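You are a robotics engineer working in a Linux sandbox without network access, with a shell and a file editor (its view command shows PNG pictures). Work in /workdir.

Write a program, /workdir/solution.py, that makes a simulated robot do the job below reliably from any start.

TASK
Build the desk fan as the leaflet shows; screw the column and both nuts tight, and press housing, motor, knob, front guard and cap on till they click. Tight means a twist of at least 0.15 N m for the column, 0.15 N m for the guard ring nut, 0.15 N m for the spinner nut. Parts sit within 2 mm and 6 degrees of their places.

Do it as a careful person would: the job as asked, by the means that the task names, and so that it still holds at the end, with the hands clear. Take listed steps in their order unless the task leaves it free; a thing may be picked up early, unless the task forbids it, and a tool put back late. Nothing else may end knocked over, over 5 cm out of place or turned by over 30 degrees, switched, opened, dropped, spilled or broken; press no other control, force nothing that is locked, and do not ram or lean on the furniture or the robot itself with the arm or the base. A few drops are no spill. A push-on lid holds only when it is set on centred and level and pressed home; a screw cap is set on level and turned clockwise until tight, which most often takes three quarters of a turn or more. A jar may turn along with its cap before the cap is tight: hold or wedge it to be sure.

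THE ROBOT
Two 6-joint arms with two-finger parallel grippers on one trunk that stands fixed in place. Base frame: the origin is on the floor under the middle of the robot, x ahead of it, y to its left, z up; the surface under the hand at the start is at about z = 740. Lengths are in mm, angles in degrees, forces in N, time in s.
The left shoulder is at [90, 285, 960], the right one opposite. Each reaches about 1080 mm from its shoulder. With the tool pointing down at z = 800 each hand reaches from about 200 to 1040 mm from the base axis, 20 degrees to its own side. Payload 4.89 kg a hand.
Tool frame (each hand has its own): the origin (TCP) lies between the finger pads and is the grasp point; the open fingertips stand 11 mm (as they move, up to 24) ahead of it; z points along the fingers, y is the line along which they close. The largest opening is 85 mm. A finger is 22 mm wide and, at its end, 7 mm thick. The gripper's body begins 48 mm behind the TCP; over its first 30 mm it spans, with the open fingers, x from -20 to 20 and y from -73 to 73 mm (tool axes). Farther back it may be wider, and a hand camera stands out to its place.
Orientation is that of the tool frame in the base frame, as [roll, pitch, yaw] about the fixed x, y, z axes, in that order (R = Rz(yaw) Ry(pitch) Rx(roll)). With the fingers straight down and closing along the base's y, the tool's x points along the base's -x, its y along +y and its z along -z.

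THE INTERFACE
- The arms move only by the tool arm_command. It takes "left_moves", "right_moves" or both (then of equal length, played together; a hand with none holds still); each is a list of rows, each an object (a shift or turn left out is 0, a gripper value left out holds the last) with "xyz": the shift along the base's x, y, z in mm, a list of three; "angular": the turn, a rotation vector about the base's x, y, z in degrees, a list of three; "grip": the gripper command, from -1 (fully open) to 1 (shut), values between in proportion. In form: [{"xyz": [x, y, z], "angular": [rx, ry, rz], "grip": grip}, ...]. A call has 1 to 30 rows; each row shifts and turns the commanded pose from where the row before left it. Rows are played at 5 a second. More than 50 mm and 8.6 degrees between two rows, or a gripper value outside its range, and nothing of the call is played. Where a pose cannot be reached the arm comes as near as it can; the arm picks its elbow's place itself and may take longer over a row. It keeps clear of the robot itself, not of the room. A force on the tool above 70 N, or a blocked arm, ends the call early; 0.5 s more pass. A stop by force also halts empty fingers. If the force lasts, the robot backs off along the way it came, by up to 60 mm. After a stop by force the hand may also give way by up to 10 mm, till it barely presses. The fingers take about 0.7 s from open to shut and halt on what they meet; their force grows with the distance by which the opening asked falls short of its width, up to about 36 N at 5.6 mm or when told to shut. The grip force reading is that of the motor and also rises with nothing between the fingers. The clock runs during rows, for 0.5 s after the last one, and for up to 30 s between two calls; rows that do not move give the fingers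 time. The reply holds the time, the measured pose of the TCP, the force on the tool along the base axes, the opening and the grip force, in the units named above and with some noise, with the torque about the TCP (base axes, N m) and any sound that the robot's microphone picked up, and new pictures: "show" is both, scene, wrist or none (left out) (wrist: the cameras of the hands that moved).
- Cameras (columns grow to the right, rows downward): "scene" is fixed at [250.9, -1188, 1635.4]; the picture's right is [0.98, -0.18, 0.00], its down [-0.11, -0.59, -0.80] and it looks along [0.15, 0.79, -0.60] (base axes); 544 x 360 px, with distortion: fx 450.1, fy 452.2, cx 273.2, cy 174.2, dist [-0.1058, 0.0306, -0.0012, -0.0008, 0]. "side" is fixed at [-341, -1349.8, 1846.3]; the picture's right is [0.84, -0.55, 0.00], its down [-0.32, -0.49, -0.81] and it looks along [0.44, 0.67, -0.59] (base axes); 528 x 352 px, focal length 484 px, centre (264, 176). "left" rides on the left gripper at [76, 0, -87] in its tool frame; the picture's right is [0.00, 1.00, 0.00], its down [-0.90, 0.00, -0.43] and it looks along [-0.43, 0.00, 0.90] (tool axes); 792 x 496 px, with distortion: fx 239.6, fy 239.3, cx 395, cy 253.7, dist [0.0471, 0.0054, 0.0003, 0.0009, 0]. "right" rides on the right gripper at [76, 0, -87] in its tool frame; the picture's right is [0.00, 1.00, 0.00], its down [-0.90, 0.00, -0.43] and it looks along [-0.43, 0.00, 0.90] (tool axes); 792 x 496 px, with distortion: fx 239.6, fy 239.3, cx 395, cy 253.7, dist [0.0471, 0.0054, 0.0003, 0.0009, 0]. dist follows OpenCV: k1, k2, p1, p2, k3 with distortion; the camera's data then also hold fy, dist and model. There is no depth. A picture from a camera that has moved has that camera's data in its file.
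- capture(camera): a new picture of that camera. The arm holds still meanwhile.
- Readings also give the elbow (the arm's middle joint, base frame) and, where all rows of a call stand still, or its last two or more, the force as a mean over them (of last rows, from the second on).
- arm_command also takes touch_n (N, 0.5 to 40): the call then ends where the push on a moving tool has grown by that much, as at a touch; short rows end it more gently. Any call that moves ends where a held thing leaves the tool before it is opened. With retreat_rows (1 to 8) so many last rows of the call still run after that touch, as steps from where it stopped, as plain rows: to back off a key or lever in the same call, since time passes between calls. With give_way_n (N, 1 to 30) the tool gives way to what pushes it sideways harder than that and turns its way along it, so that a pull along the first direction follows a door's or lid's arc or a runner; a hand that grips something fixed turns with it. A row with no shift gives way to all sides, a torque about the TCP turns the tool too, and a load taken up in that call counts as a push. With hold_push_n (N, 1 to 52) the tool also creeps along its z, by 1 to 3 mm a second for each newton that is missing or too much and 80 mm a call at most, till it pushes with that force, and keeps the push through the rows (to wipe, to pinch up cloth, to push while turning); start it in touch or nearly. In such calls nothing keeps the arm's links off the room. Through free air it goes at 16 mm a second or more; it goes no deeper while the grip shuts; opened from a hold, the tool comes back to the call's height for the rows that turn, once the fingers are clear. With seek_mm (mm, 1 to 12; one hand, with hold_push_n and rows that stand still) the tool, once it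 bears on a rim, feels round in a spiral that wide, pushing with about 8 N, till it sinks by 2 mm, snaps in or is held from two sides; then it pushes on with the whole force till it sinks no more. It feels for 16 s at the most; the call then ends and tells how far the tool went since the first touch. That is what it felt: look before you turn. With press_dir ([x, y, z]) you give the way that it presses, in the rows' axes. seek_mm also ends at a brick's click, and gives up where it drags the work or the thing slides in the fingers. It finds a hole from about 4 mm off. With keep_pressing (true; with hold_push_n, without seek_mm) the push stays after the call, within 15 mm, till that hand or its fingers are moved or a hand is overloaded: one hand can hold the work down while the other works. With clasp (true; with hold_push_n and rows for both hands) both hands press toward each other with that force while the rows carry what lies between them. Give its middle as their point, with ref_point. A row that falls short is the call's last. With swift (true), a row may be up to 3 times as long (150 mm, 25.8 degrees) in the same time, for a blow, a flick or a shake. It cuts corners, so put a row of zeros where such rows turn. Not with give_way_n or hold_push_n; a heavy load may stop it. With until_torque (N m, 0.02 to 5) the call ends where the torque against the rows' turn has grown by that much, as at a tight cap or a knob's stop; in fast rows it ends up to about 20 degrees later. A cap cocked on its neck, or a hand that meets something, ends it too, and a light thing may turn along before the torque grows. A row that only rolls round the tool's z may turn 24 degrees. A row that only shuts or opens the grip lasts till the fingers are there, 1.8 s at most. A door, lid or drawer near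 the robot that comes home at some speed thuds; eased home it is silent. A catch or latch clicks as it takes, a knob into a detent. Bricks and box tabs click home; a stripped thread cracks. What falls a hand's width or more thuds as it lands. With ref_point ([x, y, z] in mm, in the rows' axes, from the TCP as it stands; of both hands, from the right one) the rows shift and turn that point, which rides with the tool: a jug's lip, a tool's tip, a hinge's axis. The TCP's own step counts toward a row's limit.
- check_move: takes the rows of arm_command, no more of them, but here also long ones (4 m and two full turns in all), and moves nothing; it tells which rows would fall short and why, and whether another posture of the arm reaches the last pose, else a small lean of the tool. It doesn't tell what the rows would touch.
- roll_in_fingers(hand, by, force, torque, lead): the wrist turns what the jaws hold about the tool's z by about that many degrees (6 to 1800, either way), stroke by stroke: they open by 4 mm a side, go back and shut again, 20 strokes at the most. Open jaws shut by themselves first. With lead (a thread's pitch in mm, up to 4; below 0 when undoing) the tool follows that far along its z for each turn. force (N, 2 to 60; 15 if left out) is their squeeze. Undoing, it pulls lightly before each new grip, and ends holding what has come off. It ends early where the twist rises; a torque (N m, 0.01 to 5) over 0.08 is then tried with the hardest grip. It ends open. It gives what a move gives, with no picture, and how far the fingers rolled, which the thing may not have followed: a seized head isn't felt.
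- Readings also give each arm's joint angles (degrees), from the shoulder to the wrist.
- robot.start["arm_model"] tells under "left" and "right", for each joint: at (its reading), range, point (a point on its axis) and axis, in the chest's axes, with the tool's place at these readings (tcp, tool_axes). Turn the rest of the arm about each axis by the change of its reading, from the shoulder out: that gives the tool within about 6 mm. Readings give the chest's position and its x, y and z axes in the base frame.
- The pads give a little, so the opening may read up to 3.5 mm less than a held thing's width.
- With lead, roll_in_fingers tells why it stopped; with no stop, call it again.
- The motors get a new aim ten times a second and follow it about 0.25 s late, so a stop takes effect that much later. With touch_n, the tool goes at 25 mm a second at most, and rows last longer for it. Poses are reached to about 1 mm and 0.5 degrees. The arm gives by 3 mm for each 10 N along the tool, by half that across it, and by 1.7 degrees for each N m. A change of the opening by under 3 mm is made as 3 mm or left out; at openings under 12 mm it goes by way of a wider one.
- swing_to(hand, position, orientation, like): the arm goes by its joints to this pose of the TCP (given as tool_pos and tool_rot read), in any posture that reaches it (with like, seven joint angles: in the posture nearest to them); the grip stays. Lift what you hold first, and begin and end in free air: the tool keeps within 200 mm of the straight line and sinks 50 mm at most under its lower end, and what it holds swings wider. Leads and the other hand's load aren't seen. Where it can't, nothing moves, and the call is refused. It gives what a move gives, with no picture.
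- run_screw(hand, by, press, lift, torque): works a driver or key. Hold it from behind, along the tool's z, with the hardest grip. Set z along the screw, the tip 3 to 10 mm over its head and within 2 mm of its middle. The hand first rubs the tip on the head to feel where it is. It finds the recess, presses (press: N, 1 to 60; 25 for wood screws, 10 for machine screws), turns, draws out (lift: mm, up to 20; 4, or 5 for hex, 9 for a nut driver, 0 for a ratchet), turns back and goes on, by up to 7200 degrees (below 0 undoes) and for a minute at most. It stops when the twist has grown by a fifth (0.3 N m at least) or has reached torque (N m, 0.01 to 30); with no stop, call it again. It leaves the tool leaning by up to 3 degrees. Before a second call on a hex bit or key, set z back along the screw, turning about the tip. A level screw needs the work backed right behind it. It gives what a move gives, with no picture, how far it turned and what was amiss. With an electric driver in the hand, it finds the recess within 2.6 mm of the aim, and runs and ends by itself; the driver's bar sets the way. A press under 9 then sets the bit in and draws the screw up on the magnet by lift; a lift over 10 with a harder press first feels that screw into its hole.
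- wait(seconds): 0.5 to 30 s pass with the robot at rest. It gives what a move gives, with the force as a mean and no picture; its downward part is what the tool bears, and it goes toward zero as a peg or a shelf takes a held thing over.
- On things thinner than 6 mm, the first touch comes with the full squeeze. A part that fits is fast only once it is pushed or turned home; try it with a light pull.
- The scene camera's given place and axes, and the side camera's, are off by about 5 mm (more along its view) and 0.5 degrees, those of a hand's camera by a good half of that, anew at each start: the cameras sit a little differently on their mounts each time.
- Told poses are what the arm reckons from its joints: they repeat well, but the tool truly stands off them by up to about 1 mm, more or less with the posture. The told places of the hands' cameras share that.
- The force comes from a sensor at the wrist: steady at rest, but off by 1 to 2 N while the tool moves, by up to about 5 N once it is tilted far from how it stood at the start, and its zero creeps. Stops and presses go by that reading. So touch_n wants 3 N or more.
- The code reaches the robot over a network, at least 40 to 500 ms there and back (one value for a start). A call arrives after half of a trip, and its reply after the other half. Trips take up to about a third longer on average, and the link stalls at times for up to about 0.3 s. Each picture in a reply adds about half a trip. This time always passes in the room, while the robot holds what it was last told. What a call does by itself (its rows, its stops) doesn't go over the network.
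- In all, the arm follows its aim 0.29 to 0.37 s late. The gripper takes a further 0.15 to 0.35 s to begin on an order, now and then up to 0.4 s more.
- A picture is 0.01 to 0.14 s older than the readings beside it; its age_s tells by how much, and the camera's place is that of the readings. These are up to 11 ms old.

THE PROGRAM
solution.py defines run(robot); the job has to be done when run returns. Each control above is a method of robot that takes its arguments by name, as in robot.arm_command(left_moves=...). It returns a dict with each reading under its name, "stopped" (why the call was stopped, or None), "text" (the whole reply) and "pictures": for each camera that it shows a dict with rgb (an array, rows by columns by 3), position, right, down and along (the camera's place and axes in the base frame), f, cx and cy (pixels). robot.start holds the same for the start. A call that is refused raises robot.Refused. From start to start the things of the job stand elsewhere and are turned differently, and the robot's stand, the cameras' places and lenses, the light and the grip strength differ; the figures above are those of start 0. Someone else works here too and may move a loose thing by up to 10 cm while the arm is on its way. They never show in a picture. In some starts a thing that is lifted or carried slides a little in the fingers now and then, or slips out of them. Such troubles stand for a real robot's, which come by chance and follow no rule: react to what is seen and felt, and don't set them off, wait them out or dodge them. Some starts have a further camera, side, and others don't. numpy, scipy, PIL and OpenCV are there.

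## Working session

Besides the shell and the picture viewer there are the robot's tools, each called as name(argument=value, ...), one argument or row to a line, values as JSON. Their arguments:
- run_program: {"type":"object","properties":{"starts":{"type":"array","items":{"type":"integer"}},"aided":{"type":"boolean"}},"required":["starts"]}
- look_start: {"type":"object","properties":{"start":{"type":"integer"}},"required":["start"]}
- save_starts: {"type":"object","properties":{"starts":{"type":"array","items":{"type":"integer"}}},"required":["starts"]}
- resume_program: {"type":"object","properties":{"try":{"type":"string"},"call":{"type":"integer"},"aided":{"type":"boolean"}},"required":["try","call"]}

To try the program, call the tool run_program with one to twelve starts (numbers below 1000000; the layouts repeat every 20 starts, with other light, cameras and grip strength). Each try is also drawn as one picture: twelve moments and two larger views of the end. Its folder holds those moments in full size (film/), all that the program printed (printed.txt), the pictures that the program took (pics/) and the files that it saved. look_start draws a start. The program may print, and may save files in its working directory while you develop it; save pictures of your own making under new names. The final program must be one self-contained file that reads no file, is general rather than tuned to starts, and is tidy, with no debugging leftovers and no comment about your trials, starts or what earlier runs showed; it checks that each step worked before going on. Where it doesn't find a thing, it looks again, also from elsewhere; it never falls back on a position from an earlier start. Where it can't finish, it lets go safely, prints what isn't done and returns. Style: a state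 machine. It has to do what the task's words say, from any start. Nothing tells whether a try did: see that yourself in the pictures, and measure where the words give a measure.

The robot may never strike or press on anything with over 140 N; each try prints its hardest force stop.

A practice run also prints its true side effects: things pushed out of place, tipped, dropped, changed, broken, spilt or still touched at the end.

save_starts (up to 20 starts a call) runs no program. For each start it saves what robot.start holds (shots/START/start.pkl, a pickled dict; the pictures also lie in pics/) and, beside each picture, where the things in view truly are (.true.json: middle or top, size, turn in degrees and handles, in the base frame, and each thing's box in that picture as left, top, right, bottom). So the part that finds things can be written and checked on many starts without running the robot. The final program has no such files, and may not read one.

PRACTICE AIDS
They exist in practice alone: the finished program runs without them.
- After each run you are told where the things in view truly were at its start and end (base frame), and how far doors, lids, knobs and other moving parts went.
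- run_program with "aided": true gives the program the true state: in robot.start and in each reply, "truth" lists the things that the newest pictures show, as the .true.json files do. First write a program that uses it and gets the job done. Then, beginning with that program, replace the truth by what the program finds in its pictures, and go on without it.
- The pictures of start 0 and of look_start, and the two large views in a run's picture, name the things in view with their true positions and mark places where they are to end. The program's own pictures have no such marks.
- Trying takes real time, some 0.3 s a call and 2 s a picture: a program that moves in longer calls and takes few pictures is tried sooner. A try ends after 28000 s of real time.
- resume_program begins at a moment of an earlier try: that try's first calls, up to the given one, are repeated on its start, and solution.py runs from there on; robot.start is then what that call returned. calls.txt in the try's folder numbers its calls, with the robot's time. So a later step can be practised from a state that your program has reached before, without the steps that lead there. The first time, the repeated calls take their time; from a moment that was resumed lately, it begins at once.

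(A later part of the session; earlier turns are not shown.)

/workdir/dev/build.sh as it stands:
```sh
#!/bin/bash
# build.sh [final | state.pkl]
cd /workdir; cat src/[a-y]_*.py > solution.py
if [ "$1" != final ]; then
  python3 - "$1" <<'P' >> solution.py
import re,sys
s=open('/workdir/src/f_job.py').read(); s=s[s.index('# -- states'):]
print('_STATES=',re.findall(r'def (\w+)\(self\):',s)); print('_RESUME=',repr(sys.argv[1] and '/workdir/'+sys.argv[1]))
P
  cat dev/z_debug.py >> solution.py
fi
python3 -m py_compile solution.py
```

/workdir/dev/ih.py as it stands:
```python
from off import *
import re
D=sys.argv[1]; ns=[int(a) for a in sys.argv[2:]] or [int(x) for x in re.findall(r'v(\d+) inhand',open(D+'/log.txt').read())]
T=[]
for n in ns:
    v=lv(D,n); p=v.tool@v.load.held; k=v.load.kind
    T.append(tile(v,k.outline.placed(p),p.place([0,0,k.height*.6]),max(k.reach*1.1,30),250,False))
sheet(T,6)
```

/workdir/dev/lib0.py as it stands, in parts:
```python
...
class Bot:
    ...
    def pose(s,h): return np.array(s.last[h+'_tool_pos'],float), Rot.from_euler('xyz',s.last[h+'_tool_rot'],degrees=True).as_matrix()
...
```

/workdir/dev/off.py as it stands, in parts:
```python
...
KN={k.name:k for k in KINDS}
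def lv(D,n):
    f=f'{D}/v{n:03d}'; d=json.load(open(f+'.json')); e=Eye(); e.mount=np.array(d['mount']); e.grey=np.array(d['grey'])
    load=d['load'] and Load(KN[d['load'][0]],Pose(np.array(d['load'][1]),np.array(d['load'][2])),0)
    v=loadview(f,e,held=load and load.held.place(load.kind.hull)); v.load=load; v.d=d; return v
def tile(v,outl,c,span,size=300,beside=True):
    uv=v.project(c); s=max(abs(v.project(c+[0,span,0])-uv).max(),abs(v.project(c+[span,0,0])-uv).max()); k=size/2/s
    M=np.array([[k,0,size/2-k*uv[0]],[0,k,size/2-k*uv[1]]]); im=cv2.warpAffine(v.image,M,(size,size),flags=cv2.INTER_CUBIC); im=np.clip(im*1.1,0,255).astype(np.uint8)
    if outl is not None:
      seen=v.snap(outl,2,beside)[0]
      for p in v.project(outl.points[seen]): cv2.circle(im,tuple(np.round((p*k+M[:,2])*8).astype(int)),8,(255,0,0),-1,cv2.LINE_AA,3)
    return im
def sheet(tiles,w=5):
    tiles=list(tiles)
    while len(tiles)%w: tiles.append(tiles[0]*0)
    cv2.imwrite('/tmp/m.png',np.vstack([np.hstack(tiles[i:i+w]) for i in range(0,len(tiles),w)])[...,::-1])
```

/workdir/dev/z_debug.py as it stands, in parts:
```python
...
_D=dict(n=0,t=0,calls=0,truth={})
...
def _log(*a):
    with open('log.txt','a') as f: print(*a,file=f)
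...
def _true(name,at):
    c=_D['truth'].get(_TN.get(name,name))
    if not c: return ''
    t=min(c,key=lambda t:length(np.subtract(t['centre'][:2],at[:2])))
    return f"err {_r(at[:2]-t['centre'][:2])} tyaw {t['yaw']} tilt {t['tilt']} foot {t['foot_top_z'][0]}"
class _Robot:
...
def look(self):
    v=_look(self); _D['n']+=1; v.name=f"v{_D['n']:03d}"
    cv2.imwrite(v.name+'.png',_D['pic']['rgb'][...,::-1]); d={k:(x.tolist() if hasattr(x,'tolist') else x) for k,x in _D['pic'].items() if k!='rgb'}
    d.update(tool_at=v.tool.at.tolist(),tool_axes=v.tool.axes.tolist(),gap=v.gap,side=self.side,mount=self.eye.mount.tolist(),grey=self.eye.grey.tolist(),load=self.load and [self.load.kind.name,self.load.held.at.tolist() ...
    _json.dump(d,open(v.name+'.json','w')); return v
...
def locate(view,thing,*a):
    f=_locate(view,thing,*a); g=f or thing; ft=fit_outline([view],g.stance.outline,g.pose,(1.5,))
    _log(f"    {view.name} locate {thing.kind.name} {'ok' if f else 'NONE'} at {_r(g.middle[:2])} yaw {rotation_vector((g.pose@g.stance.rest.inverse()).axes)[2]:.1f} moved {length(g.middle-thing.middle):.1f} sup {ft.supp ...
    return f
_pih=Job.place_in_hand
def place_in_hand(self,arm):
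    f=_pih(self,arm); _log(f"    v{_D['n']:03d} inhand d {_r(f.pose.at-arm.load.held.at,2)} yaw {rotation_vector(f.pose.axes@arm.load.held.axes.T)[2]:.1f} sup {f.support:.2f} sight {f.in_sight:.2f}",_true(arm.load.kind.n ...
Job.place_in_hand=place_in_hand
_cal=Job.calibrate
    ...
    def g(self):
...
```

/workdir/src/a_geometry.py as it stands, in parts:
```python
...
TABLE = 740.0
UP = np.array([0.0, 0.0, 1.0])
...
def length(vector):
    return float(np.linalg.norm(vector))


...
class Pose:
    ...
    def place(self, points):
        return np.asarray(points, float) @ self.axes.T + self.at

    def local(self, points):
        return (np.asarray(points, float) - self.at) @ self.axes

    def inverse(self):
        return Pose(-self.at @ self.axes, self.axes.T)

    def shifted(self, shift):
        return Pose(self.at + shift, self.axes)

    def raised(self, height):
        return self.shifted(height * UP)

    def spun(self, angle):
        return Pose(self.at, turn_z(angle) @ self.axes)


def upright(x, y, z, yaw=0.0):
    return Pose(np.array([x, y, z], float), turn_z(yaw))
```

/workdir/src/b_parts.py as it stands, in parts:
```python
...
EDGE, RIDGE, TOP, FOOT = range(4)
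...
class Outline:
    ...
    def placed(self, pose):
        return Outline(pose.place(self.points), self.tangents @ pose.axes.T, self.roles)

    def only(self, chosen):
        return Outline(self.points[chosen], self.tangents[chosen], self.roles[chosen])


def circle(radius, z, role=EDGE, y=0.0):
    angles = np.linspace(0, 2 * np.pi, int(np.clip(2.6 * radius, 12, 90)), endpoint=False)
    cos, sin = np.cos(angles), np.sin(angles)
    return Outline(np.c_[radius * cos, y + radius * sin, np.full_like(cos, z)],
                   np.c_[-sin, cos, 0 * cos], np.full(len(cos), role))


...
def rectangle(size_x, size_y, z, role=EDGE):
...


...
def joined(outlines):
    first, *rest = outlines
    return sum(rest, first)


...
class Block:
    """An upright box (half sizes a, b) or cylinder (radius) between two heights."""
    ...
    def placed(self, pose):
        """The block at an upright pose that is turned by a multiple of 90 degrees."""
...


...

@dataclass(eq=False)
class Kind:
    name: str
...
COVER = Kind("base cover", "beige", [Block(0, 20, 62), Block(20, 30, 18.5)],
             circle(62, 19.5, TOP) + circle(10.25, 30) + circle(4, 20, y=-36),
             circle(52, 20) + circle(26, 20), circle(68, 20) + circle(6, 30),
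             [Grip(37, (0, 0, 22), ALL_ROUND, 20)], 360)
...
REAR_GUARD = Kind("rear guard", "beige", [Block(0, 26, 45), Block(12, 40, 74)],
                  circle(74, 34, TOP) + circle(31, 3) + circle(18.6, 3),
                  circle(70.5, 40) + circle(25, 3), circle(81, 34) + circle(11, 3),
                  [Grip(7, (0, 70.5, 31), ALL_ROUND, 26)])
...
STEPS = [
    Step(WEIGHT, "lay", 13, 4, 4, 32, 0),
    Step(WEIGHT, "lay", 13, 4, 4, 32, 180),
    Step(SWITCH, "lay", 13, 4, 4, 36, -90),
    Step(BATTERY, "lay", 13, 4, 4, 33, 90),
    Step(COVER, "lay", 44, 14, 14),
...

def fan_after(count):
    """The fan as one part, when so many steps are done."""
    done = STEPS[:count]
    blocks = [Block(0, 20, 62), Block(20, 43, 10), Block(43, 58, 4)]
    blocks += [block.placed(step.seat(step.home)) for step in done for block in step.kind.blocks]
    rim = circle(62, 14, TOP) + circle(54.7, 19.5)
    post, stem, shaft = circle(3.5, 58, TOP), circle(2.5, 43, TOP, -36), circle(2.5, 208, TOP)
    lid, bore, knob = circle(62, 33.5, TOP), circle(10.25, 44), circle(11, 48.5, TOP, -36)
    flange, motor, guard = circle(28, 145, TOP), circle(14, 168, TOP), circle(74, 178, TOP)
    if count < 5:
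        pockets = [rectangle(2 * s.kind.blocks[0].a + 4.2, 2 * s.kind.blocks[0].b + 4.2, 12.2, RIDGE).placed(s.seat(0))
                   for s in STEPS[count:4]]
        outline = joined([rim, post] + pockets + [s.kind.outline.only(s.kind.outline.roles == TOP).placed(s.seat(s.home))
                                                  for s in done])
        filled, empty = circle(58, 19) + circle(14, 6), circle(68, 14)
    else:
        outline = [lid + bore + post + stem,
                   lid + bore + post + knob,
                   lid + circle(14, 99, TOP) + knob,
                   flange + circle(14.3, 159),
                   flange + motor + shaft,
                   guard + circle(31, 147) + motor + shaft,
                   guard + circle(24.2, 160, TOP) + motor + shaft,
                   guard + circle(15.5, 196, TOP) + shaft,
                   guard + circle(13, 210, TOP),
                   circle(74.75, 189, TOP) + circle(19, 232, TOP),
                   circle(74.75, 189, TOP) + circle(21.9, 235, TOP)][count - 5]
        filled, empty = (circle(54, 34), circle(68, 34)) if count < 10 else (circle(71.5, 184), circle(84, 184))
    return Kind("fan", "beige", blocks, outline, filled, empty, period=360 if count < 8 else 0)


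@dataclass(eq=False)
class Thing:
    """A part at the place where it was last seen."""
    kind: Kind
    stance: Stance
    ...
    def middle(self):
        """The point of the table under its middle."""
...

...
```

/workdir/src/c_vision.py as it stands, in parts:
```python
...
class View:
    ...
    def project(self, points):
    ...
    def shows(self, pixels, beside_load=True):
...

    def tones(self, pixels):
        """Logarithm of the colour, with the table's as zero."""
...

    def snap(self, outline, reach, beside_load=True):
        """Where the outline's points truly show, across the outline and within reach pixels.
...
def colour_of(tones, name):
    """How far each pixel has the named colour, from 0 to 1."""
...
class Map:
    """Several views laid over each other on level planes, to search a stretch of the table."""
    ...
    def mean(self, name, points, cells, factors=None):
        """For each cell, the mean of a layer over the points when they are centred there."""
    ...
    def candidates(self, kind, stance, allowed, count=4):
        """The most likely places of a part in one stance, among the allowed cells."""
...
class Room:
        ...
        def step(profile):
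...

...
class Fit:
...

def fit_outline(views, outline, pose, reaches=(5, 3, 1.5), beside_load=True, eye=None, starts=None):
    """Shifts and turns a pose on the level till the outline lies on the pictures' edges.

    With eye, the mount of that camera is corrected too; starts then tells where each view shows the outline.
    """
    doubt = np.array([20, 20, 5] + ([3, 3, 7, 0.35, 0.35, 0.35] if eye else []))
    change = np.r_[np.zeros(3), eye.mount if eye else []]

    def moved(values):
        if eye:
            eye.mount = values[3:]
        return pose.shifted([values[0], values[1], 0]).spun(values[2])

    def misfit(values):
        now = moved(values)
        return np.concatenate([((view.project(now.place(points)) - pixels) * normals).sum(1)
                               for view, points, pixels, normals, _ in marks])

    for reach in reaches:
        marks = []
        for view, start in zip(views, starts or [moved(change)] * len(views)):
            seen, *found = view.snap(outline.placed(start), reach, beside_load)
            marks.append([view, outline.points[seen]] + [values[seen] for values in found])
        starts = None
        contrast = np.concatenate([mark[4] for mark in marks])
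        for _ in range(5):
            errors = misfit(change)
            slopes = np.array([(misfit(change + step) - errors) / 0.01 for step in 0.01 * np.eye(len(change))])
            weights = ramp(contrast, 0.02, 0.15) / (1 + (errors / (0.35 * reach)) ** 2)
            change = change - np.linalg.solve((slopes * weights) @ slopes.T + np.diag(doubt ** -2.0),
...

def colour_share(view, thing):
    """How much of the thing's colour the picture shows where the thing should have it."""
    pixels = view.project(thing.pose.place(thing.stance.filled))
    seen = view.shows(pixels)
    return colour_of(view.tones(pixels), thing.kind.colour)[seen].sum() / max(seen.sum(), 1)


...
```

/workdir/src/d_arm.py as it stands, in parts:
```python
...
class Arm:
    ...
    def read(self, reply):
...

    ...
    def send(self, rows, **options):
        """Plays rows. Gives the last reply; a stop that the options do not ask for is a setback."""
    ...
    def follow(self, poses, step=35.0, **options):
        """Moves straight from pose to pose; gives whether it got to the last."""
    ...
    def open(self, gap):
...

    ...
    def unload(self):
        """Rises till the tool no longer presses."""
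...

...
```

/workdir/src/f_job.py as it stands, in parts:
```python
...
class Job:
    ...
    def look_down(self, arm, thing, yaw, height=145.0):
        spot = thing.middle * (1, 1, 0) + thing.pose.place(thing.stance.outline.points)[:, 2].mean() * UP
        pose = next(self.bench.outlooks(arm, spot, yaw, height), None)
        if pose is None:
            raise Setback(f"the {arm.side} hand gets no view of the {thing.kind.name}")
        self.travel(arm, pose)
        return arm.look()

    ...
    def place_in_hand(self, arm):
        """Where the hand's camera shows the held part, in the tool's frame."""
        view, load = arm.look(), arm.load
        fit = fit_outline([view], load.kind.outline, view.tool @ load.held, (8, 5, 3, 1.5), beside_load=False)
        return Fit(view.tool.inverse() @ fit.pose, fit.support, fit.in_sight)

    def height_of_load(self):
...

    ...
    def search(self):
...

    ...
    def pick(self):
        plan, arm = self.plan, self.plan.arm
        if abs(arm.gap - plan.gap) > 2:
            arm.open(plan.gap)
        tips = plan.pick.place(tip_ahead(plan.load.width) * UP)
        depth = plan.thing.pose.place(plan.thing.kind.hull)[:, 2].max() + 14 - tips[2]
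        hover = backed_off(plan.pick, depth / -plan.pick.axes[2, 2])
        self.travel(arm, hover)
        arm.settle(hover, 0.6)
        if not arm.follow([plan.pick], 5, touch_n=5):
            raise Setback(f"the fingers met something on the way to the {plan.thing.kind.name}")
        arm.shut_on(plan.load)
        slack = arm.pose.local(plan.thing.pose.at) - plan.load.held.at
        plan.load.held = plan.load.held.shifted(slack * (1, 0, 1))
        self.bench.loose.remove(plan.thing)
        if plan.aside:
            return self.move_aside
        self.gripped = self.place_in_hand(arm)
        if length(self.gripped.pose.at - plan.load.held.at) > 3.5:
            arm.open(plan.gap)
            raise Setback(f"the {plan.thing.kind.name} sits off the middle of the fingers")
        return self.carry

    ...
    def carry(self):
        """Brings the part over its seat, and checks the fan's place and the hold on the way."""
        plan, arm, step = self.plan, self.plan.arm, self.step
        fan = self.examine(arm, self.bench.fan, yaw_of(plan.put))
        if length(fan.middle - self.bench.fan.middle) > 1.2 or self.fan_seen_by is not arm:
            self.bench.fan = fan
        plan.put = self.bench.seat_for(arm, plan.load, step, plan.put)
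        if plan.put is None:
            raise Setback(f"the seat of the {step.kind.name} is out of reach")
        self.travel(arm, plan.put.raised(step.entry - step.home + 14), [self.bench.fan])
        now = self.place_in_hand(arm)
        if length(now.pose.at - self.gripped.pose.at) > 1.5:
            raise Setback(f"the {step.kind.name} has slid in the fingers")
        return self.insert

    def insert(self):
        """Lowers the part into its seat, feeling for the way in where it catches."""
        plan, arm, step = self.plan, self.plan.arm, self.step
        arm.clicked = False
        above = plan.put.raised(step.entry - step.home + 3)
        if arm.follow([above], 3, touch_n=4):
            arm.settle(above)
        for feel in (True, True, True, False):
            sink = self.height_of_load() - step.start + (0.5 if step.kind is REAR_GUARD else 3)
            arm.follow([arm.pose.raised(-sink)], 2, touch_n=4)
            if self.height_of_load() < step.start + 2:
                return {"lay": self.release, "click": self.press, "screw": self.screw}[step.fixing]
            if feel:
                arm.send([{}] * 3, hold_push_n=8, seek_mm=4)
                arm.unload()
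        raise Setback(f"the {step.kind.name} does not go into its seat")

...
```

```bash
cd /workdir; python3 - <<'P'
import re
def sub(f,a,b,n=1):
    s=open(f).read(); assert s.count(a)>=1,(f,a); open(f,'w').write(s.replace(a,b) if n==0 else s.replace(a,b,n))
f='src/b_parts.py'
sub(f,'''def circle(radius, z, role=EDGE, y=0.0):
    angles = np.linspace(0, 2 * np.pi, int(np.clip(2.6 * radius, 12, 90)), endpoint=False)''','''def circle(radius, z, role=EDGE, y=0.0, count=None):
    angles = np.linspace(0, 2 * np.pi, count or int(np.clip(2.6 * radius, 12, 90)), endpoint=False)''')
sub(f,'''             circle(62, 19.5, TOP) + circle(10.25, 30) + circle(4, 20, y=-36),
             circle(52, 20) + circle(26, 20), circle(68, 20) + circle(6, 30),''','''             circle(62, 19.5, TOP) + circle(10.25, 30) + circle(4, 20, y=-36, count=30),
             circle(52, 20) + circle(26, 20), circle(68, 20) + circle(6, 30) + circle(2, 20, y=-36, count=50),''')
s=open(f).read(); a=s.index('def fan_after'); b=s.index('@dataclass(eq=False)\nclass Thing')
s=s[:a]+'''def fan_after(count):
    """The fan as one part, when so many steps are done."""
    done = STEPS[:count]
    blocks = [Block(0, 20, 62), Block(20, 43, 10), Block(43, 58, 4)]
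    blocks += [block.placed(step.seat(step.home)) for step in done for block in step.kind.blocks]
    post = circle(3.5, 58, TOP)
    if count < 5:
        pockets = [rectangle(2 * s.kind.blocks[0].a + 4.2, 2 * s.kind.blocks[0].b + 4.2, 12.2, RIDGE).placed(s.seat(0))
                   for s in STEPS[count:4]]
        tops = [s.kind.outline.only(s.kind.outline.roles == TOP).placed(s.seat(s.home)) for s in done]
        outline = joined([circle(62, 14, TOP), circle(54.7, 19.5), post] + pockets + tops)
        return Kind("fan", "beige", blocks, outline, circle(58, 19) + circle(14, 6), circle(68, 14), period=360)
    lid, bore, guard = circle(62, 33.5, TOP, count=60), circle(10.25, 44), circle(74, 178, TOP, count=60)
    motor, shaft = circle(14, 168, TOP), circle(2.5, 208, TOP)
    outline = [lid + bore + post + circle(2.5, 43, TOP, -36, 30),
               lid + bore + post + circle(11, 48.5, TOP, -36),
               lid + circle(14, 99, TOP),
               lid + circle(14.3, 159),
               lid + motor + shaft,
               guard + motor + shaft,
               guard + circle(24.2, 160, TOP) + motor + shaft,
               guard + circle(15.5, 196, TOP) + shaft,
               guard + circle(13, 210, TOP),
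               circle(74.75, 189, TOP) + circle(19, 232, TOP),
               circle(74.75, 189, TOP) + circle(21.9, 235, TOP)][count - 5]
    if count < 7:
        empty = circle(68, 34) + circle(2, 38, y=-36, count=60)
        return Kind("fan", "beige", blocks, outline, circle(54, 34), empty, period=360)
    if count < 10:
        return Kind("fan", "beige", blocks, outline, circle(54, 34), circle(68, 34))
    top, seat = done[-1].kind, done[-1].seat(done[-1].home)
    return Kind("fan", top.colour, blocks, outline, top.filled.placed(seat), top.empty.placed(seat))


'''+s[b:]
open(f,'w').write(s)

f='src/c_vision.py'
sub(f,'''def fit_outline(views, outline, pose, reaches=(5, 3, 1.5), beside_load=True, eye=None, starts=None):
    """Shifts and turns a pose on the level till the outline lies on the pictures' edges.

    With eye, the mount of that camera is corrected too; starts then tells where each view shows the outline.
    """
    doubt = np.array([20, 20, 5] + ([3, 3, 7, 0.35, 0.35, 0.35] if eye else []))
    change = np.r_[np.zeros(3), eye.mount if eye else []]

    def moved(values):
        if eye:
            eye.mount = values[3:]
        return pose.shifted([values[0], values[1], 0]).spun(values[2])
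''','''def fit_outline(views, outline, pose, reaches=(5, 3, 1.5), in_hand=False, eye=None, starts=None):
    """Shifts and turns a pose on the level till the outline lies on the pictures' edges.

    A part in the hand can only shift along the pads. With eye, the mount of that camera is corrected too;
    starts then tells where each view shows the outline.
    """
    doubt = np.array([20, 0.02 if in_hand else 20, 0.02 if in_hand else 5] + ([3, 3, 7, 0.35, 0.35, 0.35] if eye else []))
    change = np.r_[np.zeros(3), eye.mount if eye else []]
    ways = (views[0].tool.axes if in_hand else np.eye(3))[:, :2]

    def moved(values):
        if eye:
            eye.mount = values[3:]
        return pose.shifted(ways @ values[:2]).spun(values[2])
''')
sub(f,"view.snap(outline.placed(start), reach, beside_load)","view.snap(outline.placed(start), reach, not in_hand)")
s=open(f).read(); a=s.index('def colour_share')
s=s[:a]+'''def colour_share(view, thing, points):
    """How much of the thing's colour the picture shows at these points of the thing."""
    pixels = view.project(thing.pose.place(points))
    seen = view.shows(pixels)
    return colour_of(view.tones(pixels), thing.kind.colour)[seen].sum() / max(seen.sum(), 1)


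def locate(view, thing, within=14.0):
    """The thing as a close picture shows it near the place where it is expected, or None."""
    kind, stance = thing.kind, thing.stance
    margin = max(kind.reach, kind.height if stance.name == "lying" else 0) + within + 16
    chart = Map([view], thing.middle[:2] - margin, thing.middle[:2] + margin, 1.5)
    near = np.linalg.norm(chart.grid - thing.middle[:2], axis=-1) < within
    best = None
    for guess in [thing] + chart.candidates(kind, stance, near, 1):
        fit = fit_outline([view], stance.outline, guess.pose)
        found = Thing(kind, stance, fit.pose)
        filled, empty = (colour_share(view, found, points) for points in (stance.filled, stance.empty))
        found.score = fit.support + filled - empty * (kind.colour != "grey")
        if fit.support > 0.45 and fit.in_sight > 0.2 and filled > 0.3 and (not best or found.score > best.score + 0.05):
            best = found
    return best
'''
open(f,'w').write(s)

f='src/f_job.py'
sub(f,'''        """Where the hand's camera shows the held part, in the tool's frame."""
        view, load = arm.look(), arm.load
        fit = fit_outline([view], load.kind.outline, view.tool @ load.held, (8, 5, 3, 1.5), beside_load=False)
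        return Fit(view.tool.inverse() @ fit.pose, fit.support, fit.in_sight)
''','''        """How far along the pads the hand's camera shows the held part off its reckoned place."""
        view, load = arm.look(), arm.load
        fit = fit_outline([view], load.kind.outline, view.tool @ load.held, (8, 5, 3, 1.5), in_hand=True)
        return view.tool.local(fit.pose.at)[0] - load.held.at[0]
''')
sub(f,"if length(self.gripped.pose.at - plan.load.held.at) > 3.5:","if abs(self.gripped) > 3.5:")
sub(f,'''        now = self.place_in_hand(arm)
        if length(now.pose.at - self.gripped.pose.at) > 1.5:''','''        if abs(self.place_in_hand(arm) - self.gripped) > 1.5:''')
sub(f,'''        for feel in (True, True, True, False):
            sink = self.height_of_load() - step.start + (0.5 if step.kind is REAR_GUARD else 3)
            arm.follow([arm.pose.raised(-sink)], 2, touch_n=4)
            if self.height_of_load() < step.start + 2:
                return {"lay": self.release, "click": self.press, "screw": self.screw}[step.fixing]
            if feel:
                arm.send([{}] * 3, hold_push_n=8, seek_mm=4)
                arm.unload()
''','''        for help_in in ({}, {"seek_mm": 4}, {}, {"seek_mm": 5}, None):
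            sink = self.height_of_load() - step.start + (0.5 if step.kind is REAR_GUARD else 3)
            arm.follow([arm.pose.raised(-sink)], 2, touch_n=4)
            if self.height_of_load() < step.start + 2:
                return {"lay": self.release, "click": self.press, "screw": self.screw}[step.fixing]
            if help_in is not None:
                arm.send([{}] * 4, hold_push_n=8, **help_in)
                arm.unload()
''')
sub(f,'''        spot = thing.middle * (1, 1, 0) + thing.pose.place(thing.stance.outline.points)[:, 2].mean() * UP
''','''        heights = thing.pose.place(thing.stance.outline.points)[:, 2]
        spot = thing.middle * (1, 1, 0) + max(heights.mean(), np.percentile(heights, 80)) * UP
''')
f='dev/z_debug.py'
sub(f,"col {colour_share(view,g):.2f}","col {colour_share(view,g,g.stance.filled):.2f}/{colour_share(view,g,g.stance.empty):.2f}")
s=open(f).read(); a=s.index('    f=_pih(self,arm);'); b=s.index('Job.place_in_hand=')
s=s[:a]+'''    f=_pih(self,arm); _log(f"    v{_D['n']:03d} inhand dx {f:.2f} gap {arm.gap}",_true(arm.load.kind.name,(arm.pose@arm.load.held).place([0,0,arm.load.kind.height/2])),f"z {(arm.pose@arm.load.held).at[2]:.1f}"); return f
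'''+s[b:]
open(f,'w').write(s)
sub('dev/ih.py','250,False','250,False')
P
ls runs/020_start12/state_*; grep -E "^\[9\] choose" runs/020_start12/log.txt | head -2
```

```text
runs/020_start12/state_106.pkl
runs/020_start12/state_154.pkl
runs/020_start12/state_203.pkl
runs/020_start12/state_251.pkl
runs/020_start12/state_275.pkl
runs/020_start12/state_292.pkl
runs/020_start12/state_310.pkl
runs/020_start12/state_357.pkl
runs/020_start12/state_379.pkl
runs/020_start12/state_403.pkl
runs/020_start12/state_465.pkl
runs/020_start12/state_489.pkl
runs/020_start12/state_534.pkl
runs/020_start12/state_564.pkl
runs/020_start12/state_57.pkl
runs/020_start12/state_591.pkl
runs/020_start12/state_648.pkl
runs/020_start12/state_684.pkl
runs/020_start12/state_720.pkl
runs/020_start12/state_756.pkl
runs/020_start12/state_792.pkl
runs/020_start12/state_828.pkl
runs/020_start12/state_864.pkl
[9] choose c591 t1155 real 574 
```

```bash
cd /workdir; dev/build.sh; cat > dev/sum.sh <<'E'
#!/bin/bash
# sum.sh prefix : one line per run, with setbacks
for d in /workdir/runs/$1*; do echo "== $(basename $d): $(grep -E '^\[' $d/log.txt | tail -1 | cut -c1-50) | $(tail -1 $d/printed.txt | cut -c1-90)"; awk '/^\[/{s=$1" "$2" "$3} /SETBACK/{print "   ",s,$0}' $d/log.txt | cut -c1-130 | head -${2:-8}; done
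E
chmod +x dev/sum.sh
```

```text
(no output)
```

run_program(
  starts=[12,0,1],
  aided=true,
)

```text
start 12: the program ran to its end; ended at 1527 s after 735 calls; force stops 0; side effects: none; picture: runs/021_start12/film.png
truly, at the start (base frame, mm): desk fan base middle [598.0, 48.0, 769.0], turned -3.0 degrees; ballast weight middle [570.0, 209.0, 751.0], turned 95.0 degrees; ballast weight middle [517.0, 308.0, 751.0], turned -73.0 degrees; battery pack middle [621.0, 343.0, 751.0], turned -75.0 degrees; speed switch middle [494.0, 79.0, 759.0], turned 150.0 degrees; base cover middle [762.0, 143.0, 755.0], turned -168.0 degrees; rear guard middle [758.0, 357.0, 760.0], turned -103.0 degrees; propeller middle [702.0, -192.0, 752.0], turned 138.0 degrees; column middle [513.0, 376.0, 773.0], turned -111.0 degrees; speed knob middle [693.0, -1.0, 747.0], turned -102.0 degrees; motor housing middle [538.0, -150.0, 770.0], turned 95.0 degrees; desk fan motor middle [534.0, -255.0, 778.0], turned -109.0 degrees; guard ring nut middle [540.0, -337.0, 746.0], turned -74.0 degrees; spinner nut middle [459.0, -270.0, 749.0], turned -99.0 degrees; front guard middle [761.0, -381.0, 767.0], turned -107.0 degrees; hub cap middle [786.0, -62.0, 747.0], turned 60.0 degrees
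truly, at the end (base frame, mm): desk fan base middle [603.0, 45.0, 769.0], turned -3.0 degrees; ballast weight middle [635.0, 43.0, 755.0], turned -3.0 degrees; ballast weight middle [570.0, 46.0, 755.0], turned -3.0 degrees; battery pack middle [604.0, 78.0, 755.0], turned -3.0 degrees; speed switch middle [601.0, 8.0, 763.0], turned -93.0 degrees; base cover middle [603.0, 45.0, 769.0], turned -1.0 degrees; rear guard middle [603.0, 44.0, 904.0], turned -115.0 degrees; propeller middle [601.0, 45.0, 924.0], turned 107.0 degrees; column middle [603.0, 45.0, 817.0], turned -137.0 degrees; speed knob middle [601.0, 8.0, 782.0], turned -170.0 degrees; motor housing middle [603.0, 45.0, 869.0], turned 77.0 degrees; desk fan motor middle [603.0, 45.0, 910.0], turned -120.0 degrees; guard ring nut middle [603.0, 45.0, 893.0], turned -114.0 degrees; spinner nut middle [603.0, 45.0, 945.0], turned -131.0 degrees; front guard middle [603.0, 44.0, 945.0], turned -112.0 degrees; hub cap middle [603.0, 44.0, 970.0], turned 60.0 degrees
inspect: the speed knob is not where it was
inspect: the motor is not where it was
inspect: the motor is not where it was
inspect: the motor is not where it was
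inspect: the motor is not where it was
the fan is built

start 0: the program crashed; ended at 88 s after 44 calls; force stops 0; side effects: none; picture: runs/021_start0/film.png
truly, at the start (base frame, mm): desk fan base middle [450.0, -33.0, 769.0], turned -89.0 degrees; ballast weight middle [339.0, -62.0, 751.0], turned 157.0 degrees; ballast weight middle [302.0, 280.0, 751.0], turned 162.0 degrees; battery pack middle [628.0, 326.0, 751.0], turned -106.0 degrees; speed switch middle [350.0, 250.0, 759.0], turned -135.0 degrees; base cover middle [432.0, 127.0, 755.0], turned 163.0 degrees; rear guard middle [502.0, 337.0, 760.0], turned -94.0 degrees; propeller middle [522.0, -201.0, 752.0], turned 94.0 degrees; column middle [327.0, 384.0, 754.0], turned 167.0 degrees; speed knob middle [560.0, 62.0, 747.0], turned -107.0 degrees; motor housing middle [370.0, -206.0, 770.0], turned -90.0 degrees; desk fan motor middle [281.0, -158.0, 754.0], turned 111.0 degrees; guard ring nut middle [343.0, -291.0, 746.0], turned -89.0 degrees; spinner nut middle [303.0, -401.0, 749.0], turned -116.0 degrees; front guard middle [510.0, -405.0, 767.0], turned -61.0 degrees; hub cap middle [582.0, -58.0, 747.0], turned -85.0 degrees
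truly, at the end (base frame, mm): desk fan base middle [450.0, -33.0, 769.0], turned -89.0 degrees; ballast weight middle [339.0, -62.0, 751.0], turned 157.0 degrees; ballast weight middle [302.0, 280.0, 751.0], turned 162.0 degrees; battery pack middle [628.0, 326.0, 751.0], turned -106.0 degrees; speed switch middle [350.0, 250.0, 759.0], turned -135.0 degrees; base cover middle [432.0, 127.0, 755.0], turned 163.0 degrees; rear guard middle [502.0, 337.0, 760.0], turned -94.0 degrees; propeller middle [522.0, -201.0, 752.0], turned 94.0 degrees; column middle [327.0, 384.0, 754.0], turned 167.0 degrees; speed knob middle [560.0, 62.0, 747.0], turned -107.0 degrees; motor housing middle [370.0, -206.0, 770.0], turned -90.0 degrees; desk fan motor middle [281.0, -158.0, 754.0], turned 111.0 degrees; guard ring nut middle [343.0, -291.0, 746.0], turned -89.0 degrees; spinner nut middle [303.0, -401.0, 749.0], turned -116.0 degrees; front guard middle [510.0, -405.0, 767.0], turned -61.0 degrees; hub cap middle [582.0, -58.0, 747.0], turned -85.0 degrees
set_up: the fan's base is not where it was
Traceback (most recent call last):
  File "solution.py", line 1571, in run
    job.run()
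    ~~~~~~~^^
  File "solution.py", line 1191, in run
    state = state()
  File "solution.py", line 1559, in g
    try: return f(self)
                ~^^^^^^
  File "solution.py", line 1468, in recover
    if not arm.load and arm.gap < self.plan.gap - 2:
                                  ^^^^^^^^^^^^^
AttributeError: 'NoneType' object has no attribute 'gap'

start 1: the program ran to its end; ended at 913 s after 417 calls; force stops 0; side effects: none; picture: runs/021_start1/film.png
truly, at the start (base frame, mm): desk fan base middle [701.0, 28.0, 769.0], turned -95.0 degrees; ballast weight middle [764.0, -129.0, 751.0], turned 37.0 degrees; ballast weight middle [642.0, 143.0, 751.0], turned 68.0 degrees; battery pack middle [678.0, 192.0, 751.0], turned 8.0 degrees; speed switch middle [901.0, 126.0, 759.0], turned -167.0 degrees; base cover middle [803.0, 183.0, 755.0], turned -94.0 degrees; rear guard middle [843.0, 384.0, 760.0], turned -101.0 degrees; propeller middle [870.0, -145.0, 752.0], turned 180.0 degrees; column middle [637.0, 376.0, 773.0], turned -112.0 degrees; speed knob middle [915.0, 58.0, 747.0], turned -88.0 degrees; motor housing middle [675.0, -122.0, 770.0], turned -69.0 degrees; desk fan motor middle [598.0, -94.0, 778.0], turned -62.0 degrees; guard ring nut middle [604.0, -258.0, 746.0], turned -97.0 degrees; spinner nut middle [641.0, -328.0, 749.0], turned -133.0 degrees; front guard middle [782.0, -297.0, 767.0], turned -87.0 degrees; hub cap middle [902.0, -31.0, 747.0], turned -93.0 degrees
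truly, at the end (base frame, mm): desk fan base middle [701.0, 28.0, 769.0], turned -95.0 degrees; ballast weight middle [703.0, 60.0, 755.0], turned 85.0 degrees; ballast weight middle [698.0, -4.0, 755.0], turned -95.0 degrees; battery pack middle [755.0, 22.0, 770.0], turned -95.0 degrees; speed switch middle [665.0, 31.0, 763.0], turned -95.0 degrees; base cover middle [803.0, 183.0, 755.0], turned -94.0 degrees; rear guard middle [843.0, 384.0, 760.0], turned -101.0 degrees; propeller middle [870.0, -145.0, 752.0], turned 180.0 degrees; column middle [637.0, 376.0, 773.0], turned -112.0 degrees; speed knob middle [915.0, 58.0, 747.0], turned -88.0 degrees; motor housing middle [675.0, -122.0, 770.0], turned -69.0 degrees; desk fan motor middle [598.0, -94.0, 778.0], turned -62.0 degrees; guard ring nut middle [604.0, -258.0, 746.0], turned -97.0 degrees; spinner nut middle [641.0, -328.0, 749.0], turned -133.0 degrees; front guard middle [782.0, -297.0, 767.0], turned -87.0 degrees; hub cap middle [902.0, -31.0, 747.0], turned -93.0 degrees
inspect: the speed switch is not where it was
carry: the battery pack slipped out of the fingers
carry: the battery pack slipped out of the fingers
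choose: no battery pack is in sight and in reach
choose: no battery pack is in sight and in reach
choose: no battery pack is in sight and in reach
choose: no battery pack is in sight and in reach
choose: no battery pack is in sight and in reach
choose: no battery pack is in sight and in reach
not fitted: battery pack, base cover, speed knob, column, motor housing, motor, rear guard, guard ring nut, propeller, spinner nut, front guard, hub cap
```

```bash
cd /workdir; cat > dev/lg.sh <<'E'
#!/bin/bash
# lg.sh dir regex [from-step] [to-step]
awk -v a=${3:-0} -v b=${4:-99} '/^\[/{k=substr($1,2)+0} k>=a&&k<=b' /workdir/runs/$1/log.txt | grep -E "$2" | sed -E "s/^ +//; s/ tilt 0//; s/ r\[[^]]*\]//; s/, /,/g; s/ foot 740.0//; s/stopped in row ([0-9]+) \([a-z]+ hand\): (.{12}).*/stop\1 \2/; s/'//g; s/ real [0-9]+//" | cut -c1-${W:-150}
E
chmod +x dev/lg.sh; dev/lg.sh 021_start0 "locate|stock|mount"; echo; dev/lg.sh 021_start1 "inhand|SETB|left the|pick|carry|NONE" 2 3 | head -30
```

```text
stock [(fan,u,[452.0,-34.0],0.37),(weight,u,[302.0,278.0],0.8),(weight,u,[342.0,-62.0],0.71),(switch,u,[354.0,256.0],0.14),(y pack,u,[628.0,324.0],0.5
v013 locate fan NONE at [451.5,-33.5] yaw -88.0 moved 0.0 sup 0.24 sight 0.93 col 0.68/0.00 cam [0.0,1.0,168.0] err [1.5,-0.5] tyaw -89.0
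v014 locate fan NONE at [451.5,-33.5] yaw -88.0 moved 0.0 sup 0.48 sight 1.00 col 0.99/0.00 cam [-1.0,2.0,248.0] err [1.5,-0.5] tyaw -89.0
v015 locate fan NONE at [451.5,-33.5] yaw -88.0 moved 0.0 sup 0.30 sight 0.93 col 0.69/0.00 cam [0.0,0.0,168.0] err [1.5,-0.5] tyaw -89.0
v016 locate fan NONE at [451.5,-33.5] yaw -88.0 moved 0.0 sup 0.39 sight 1.00 col 0.74/0.00 cam [-1.0,1.0,248.0] err [1.5,-0.5] tyaw -89.0
v017 locate fan NONE at [451.5,-33.5] yaw -88.0 moved 0.0 sup 0.26 sight 0.93 col 0.71/0.00 cam [-0.0,0.0,168.0] err [1.5,-0.5] tyaw -89.0
v018 locate fan ok at [448.9,-31.0] yaw -89.1 moved 3.6 sup 0.59 sight 1.00 col 0.95/0.00 cam [3.0,-2.0,248.0] err [-1.1,2.0] tyaw -89.0

v038 locate speed switch NONE at [898.0,128.5] yaw 10.0 moved 0.0 sup 0.22 sight 1.00 col 0.85/0.15 cam [-1.0,4.0,161.0] err [-3.0,2.5] tyaw -167.0
v039 locate speed switch NONE at [898.0,128.5] yaw 10.0 moved 0.0 sup 0.17 sight 1.00 col 0.91/0.15 cam [-5.0,1.0,160.0] err [-3.0,2.5] tyaw -167.0
SETBACK the speed switch is not where it was
v053 locate speed switch NONE at [898.0,128.5] yaw 10.0 moved 0.0 sup 0.17 sight 1.00 col 0.79/0.12 cam [-1.0,4.0,160.0] err [-3.0,2.5] tyaw -167.0
[2] pick c161 t386 left speed switch aside None
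v055 inhand dx -0.39 gap 20.1 err [0.4,0.2] tyaw -168.0 z 740.0
[2] carry c165 t393 
v057 inhand dx -1.04 gap 20.1 err [0.7,0.3] tyaw -95.0 foot 767.0 z 766.7
[3] pick c186 t447 left battery pack aside None
v060 inhand dx -0.92 gap 34.1 err [0.6,-0.3] tyaw 8.0 z 740.0
[3] carry c190 t454 
c191 l 27x {} p[760.1,74.9,821.0] F[0.2,0.8,-0.6] T[-0.12,0.04,0.03] g0.0 stop20 the held thi
SETBACK the battery pack slipped out of the fingers
[3] pick c228 t539 left battery pack aside None
v075 inhand dx 0.56 gap 34.1 err [-0.3,-0.8] tyaw -19.0 z 740.0
[3] carry c232 t545 
c235 l 5x {} p[740.3,23.9,819.5] F[0.9,0.1,0.0] T[-0.01,0.12,0.05] g0.0 stop5 the held thi
SETBACK the battery pack slipped out of the fingers
SETBACK no battery pack is in sight and in reach
SETBACK no battery pack is in sight and in reach
SETBACK no battery pack is in sight and in reach
SETBACK no battery pack is in sight and in reach
SETBACK no battery pack is in sight and in reach
SETBACK no battery pack is in sight and in reach
```

View /workdir/runs/021_start12/film.png

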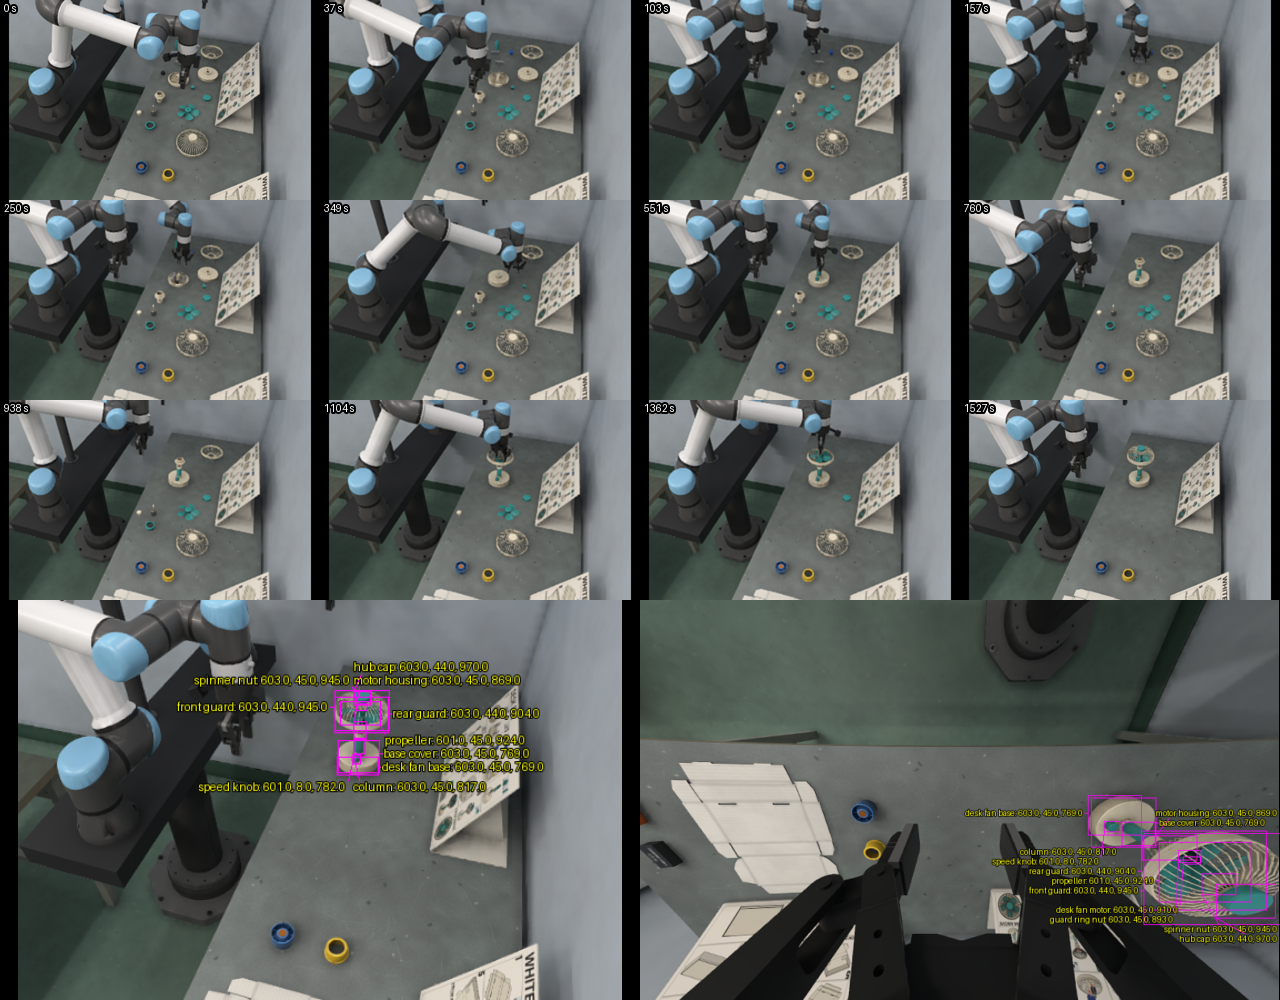

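```bash
cd /workdir; dev/lg.sh 021_start12 "NONE|seek|release|tighten" 4 15 | cut -c1-135; cat > /tmp/a.py <<'E'
import sys; sys.path.insert(0,'/workdir/dev')
from off import *
import re
def lt(D,n,size=320):
    D='/workdir/runs/'+D; L=open(D+'/log.txt').read(); v=lv(D,n); m=re.search(r'v%03d locate (.*?) (ok|NONE) at \[(.*?), (.*?)\] yaw (\S+)'%n,L)
    k=fan_after(v.d['done']) if m[1]=='fan' else KN[m[1]]; st=k.stances[0]; p=upright(float(m[3]),float(m[4]),TABLE,float(m[5]))@st.rest
    return tile(v,st.outline.placed(p),p.place([0,0,st.outline.points[:,2].mean()]),max(np.abs(st.outline.points[:,:2]).max()*1.1,30),size)
sheet([lt(a.split(':')[0],int(a.split(':')[1])) for a in sys.argv[1:]],4)
E
cp /tmp/a.py dev/lt.py; grep NONE runs/021_start12/log.txt | awk '{print $1}' | tr '\n' ' '
```

```text
[4] release c158 t319 h 14.3 (start 14 home 14)
v052 locate speed knob NONE at [692.5,-1.0] yaw 0.0 moved 0.0 sup 0.07 sight 1.00 col 0.00/0.00 cam [2.0,-2.0,160.0] err [-64.5,-29.0] 
v053 locate speed knob NONE at [692.5,-1.0] yaw 0.0 moved 0.0 sup 0.14 sight 1.00 col 0.00/0.00 cam [-0.0,1.0,159.0] err [-64.5,-29.0] 
[5] release c225 t456 h 34.2 (start 35.5 home 34)
[6] tighten c279 t565 h 44.4 (start 47.3 home 44)
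[6] release c283 t571 h 44.3 (start 47.3 home 44)
[7] release c309 t621 h 95.7 (start 100.5 home 99)
v083 locate motor NONE at [534.5,-255.0] yaw 0.0 moved 0.0 sup 0.58 sight 1.00 col 1.00/0.01 cam [2.0,-1.0,182.0] err [0.5,0.0] tyaw -1
v084 locate motor NONE at [534.5,-255.0] yaw 0.0 moved 0.0 sup 0.61 sight 1.00 col 1.00/0.01 cam [1.0,1.0,181.0] err [0.5,0.0] tyaw -10
v098 locate motor NONE at [534.5,-255.0] yaw 0.0 moved 0.0 sup 0.61 sight 1.00 col 1.00/0.01 cam [2.0,-0.0,182.0] err [0.5,0.0] tyaw -1
v099 locate motor NONE at [534.5,-255.0] yaw 0.0 moved 0.0 sup 0.56 sight 1.00 col 1.00/0.02 cam [-0.0,1.0,181.0] err [0.5,0.0] tyaw -1
v113 locate motor NONE at [534.5,-255.0] yaw 0.0 moved 0.0 sup 0.58 sight 1.00 col 1.00/0.01 cam [2.0,-1.0,182.0] err [0.5,0.0] tyaw -1
v114 locate motor NONE at [534.5,-255.0] yaw 0.0 moved 0.0 sup 0.56 sight 1.00 col 1.00/0.02 cam [1.0,1.0,180.0] err [0.5,0.0] tyaw -10
v128 locate motor NONE at [534.5,-255.0] yaw 0.0 moved 0.0 sup 0.50 sight 1.00 col 1.00/0.02 cam [3.0,-1.0,181.0] err [0.5,0.0] tyaw -1
v129 locate motor NONE at [534.5,-255.0] yaw 0.0 moved 0.0 sup 0.56 sight 1.00 col 1.00/0.01 cam [-0.0,1.0,182.0] err [0.5,0.0] tyaw -1
[8] release c490 t983 h 131.4 (start 133 home 132)
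[9] release c517 t1034 h 144.5 (start 144 home 144)
[10] tighten c574 t1158 h 148.9 (start 157 home 147)
[10] release c578 t1165 h 148.4 (start 157 home 147)
[11] release c604 t1234 h 173.3 (start 172 home 172)
[12] tighten c674 t1415 h 197.8 (start 202 home 196)
[12] release c678 t1422 h 197.8 (start 202 home 196)
[13] release c702 t1470 h 178.0 (start 179.2 home 178)
[14] release c727 t1512 h 222.9 (start 224.3 home 223.4)
v052 v053 v083 v084 v098 v099 v113 v114 v128 v129 
```

```bash
cd /workdir/dev; python3 lt.py 021_start12:83 021_start12:84 021_start1:38 021_start1:39 021_start0:13 021_start0:14 021_start0:15 021_start0:16
```

```text
(no output)
```

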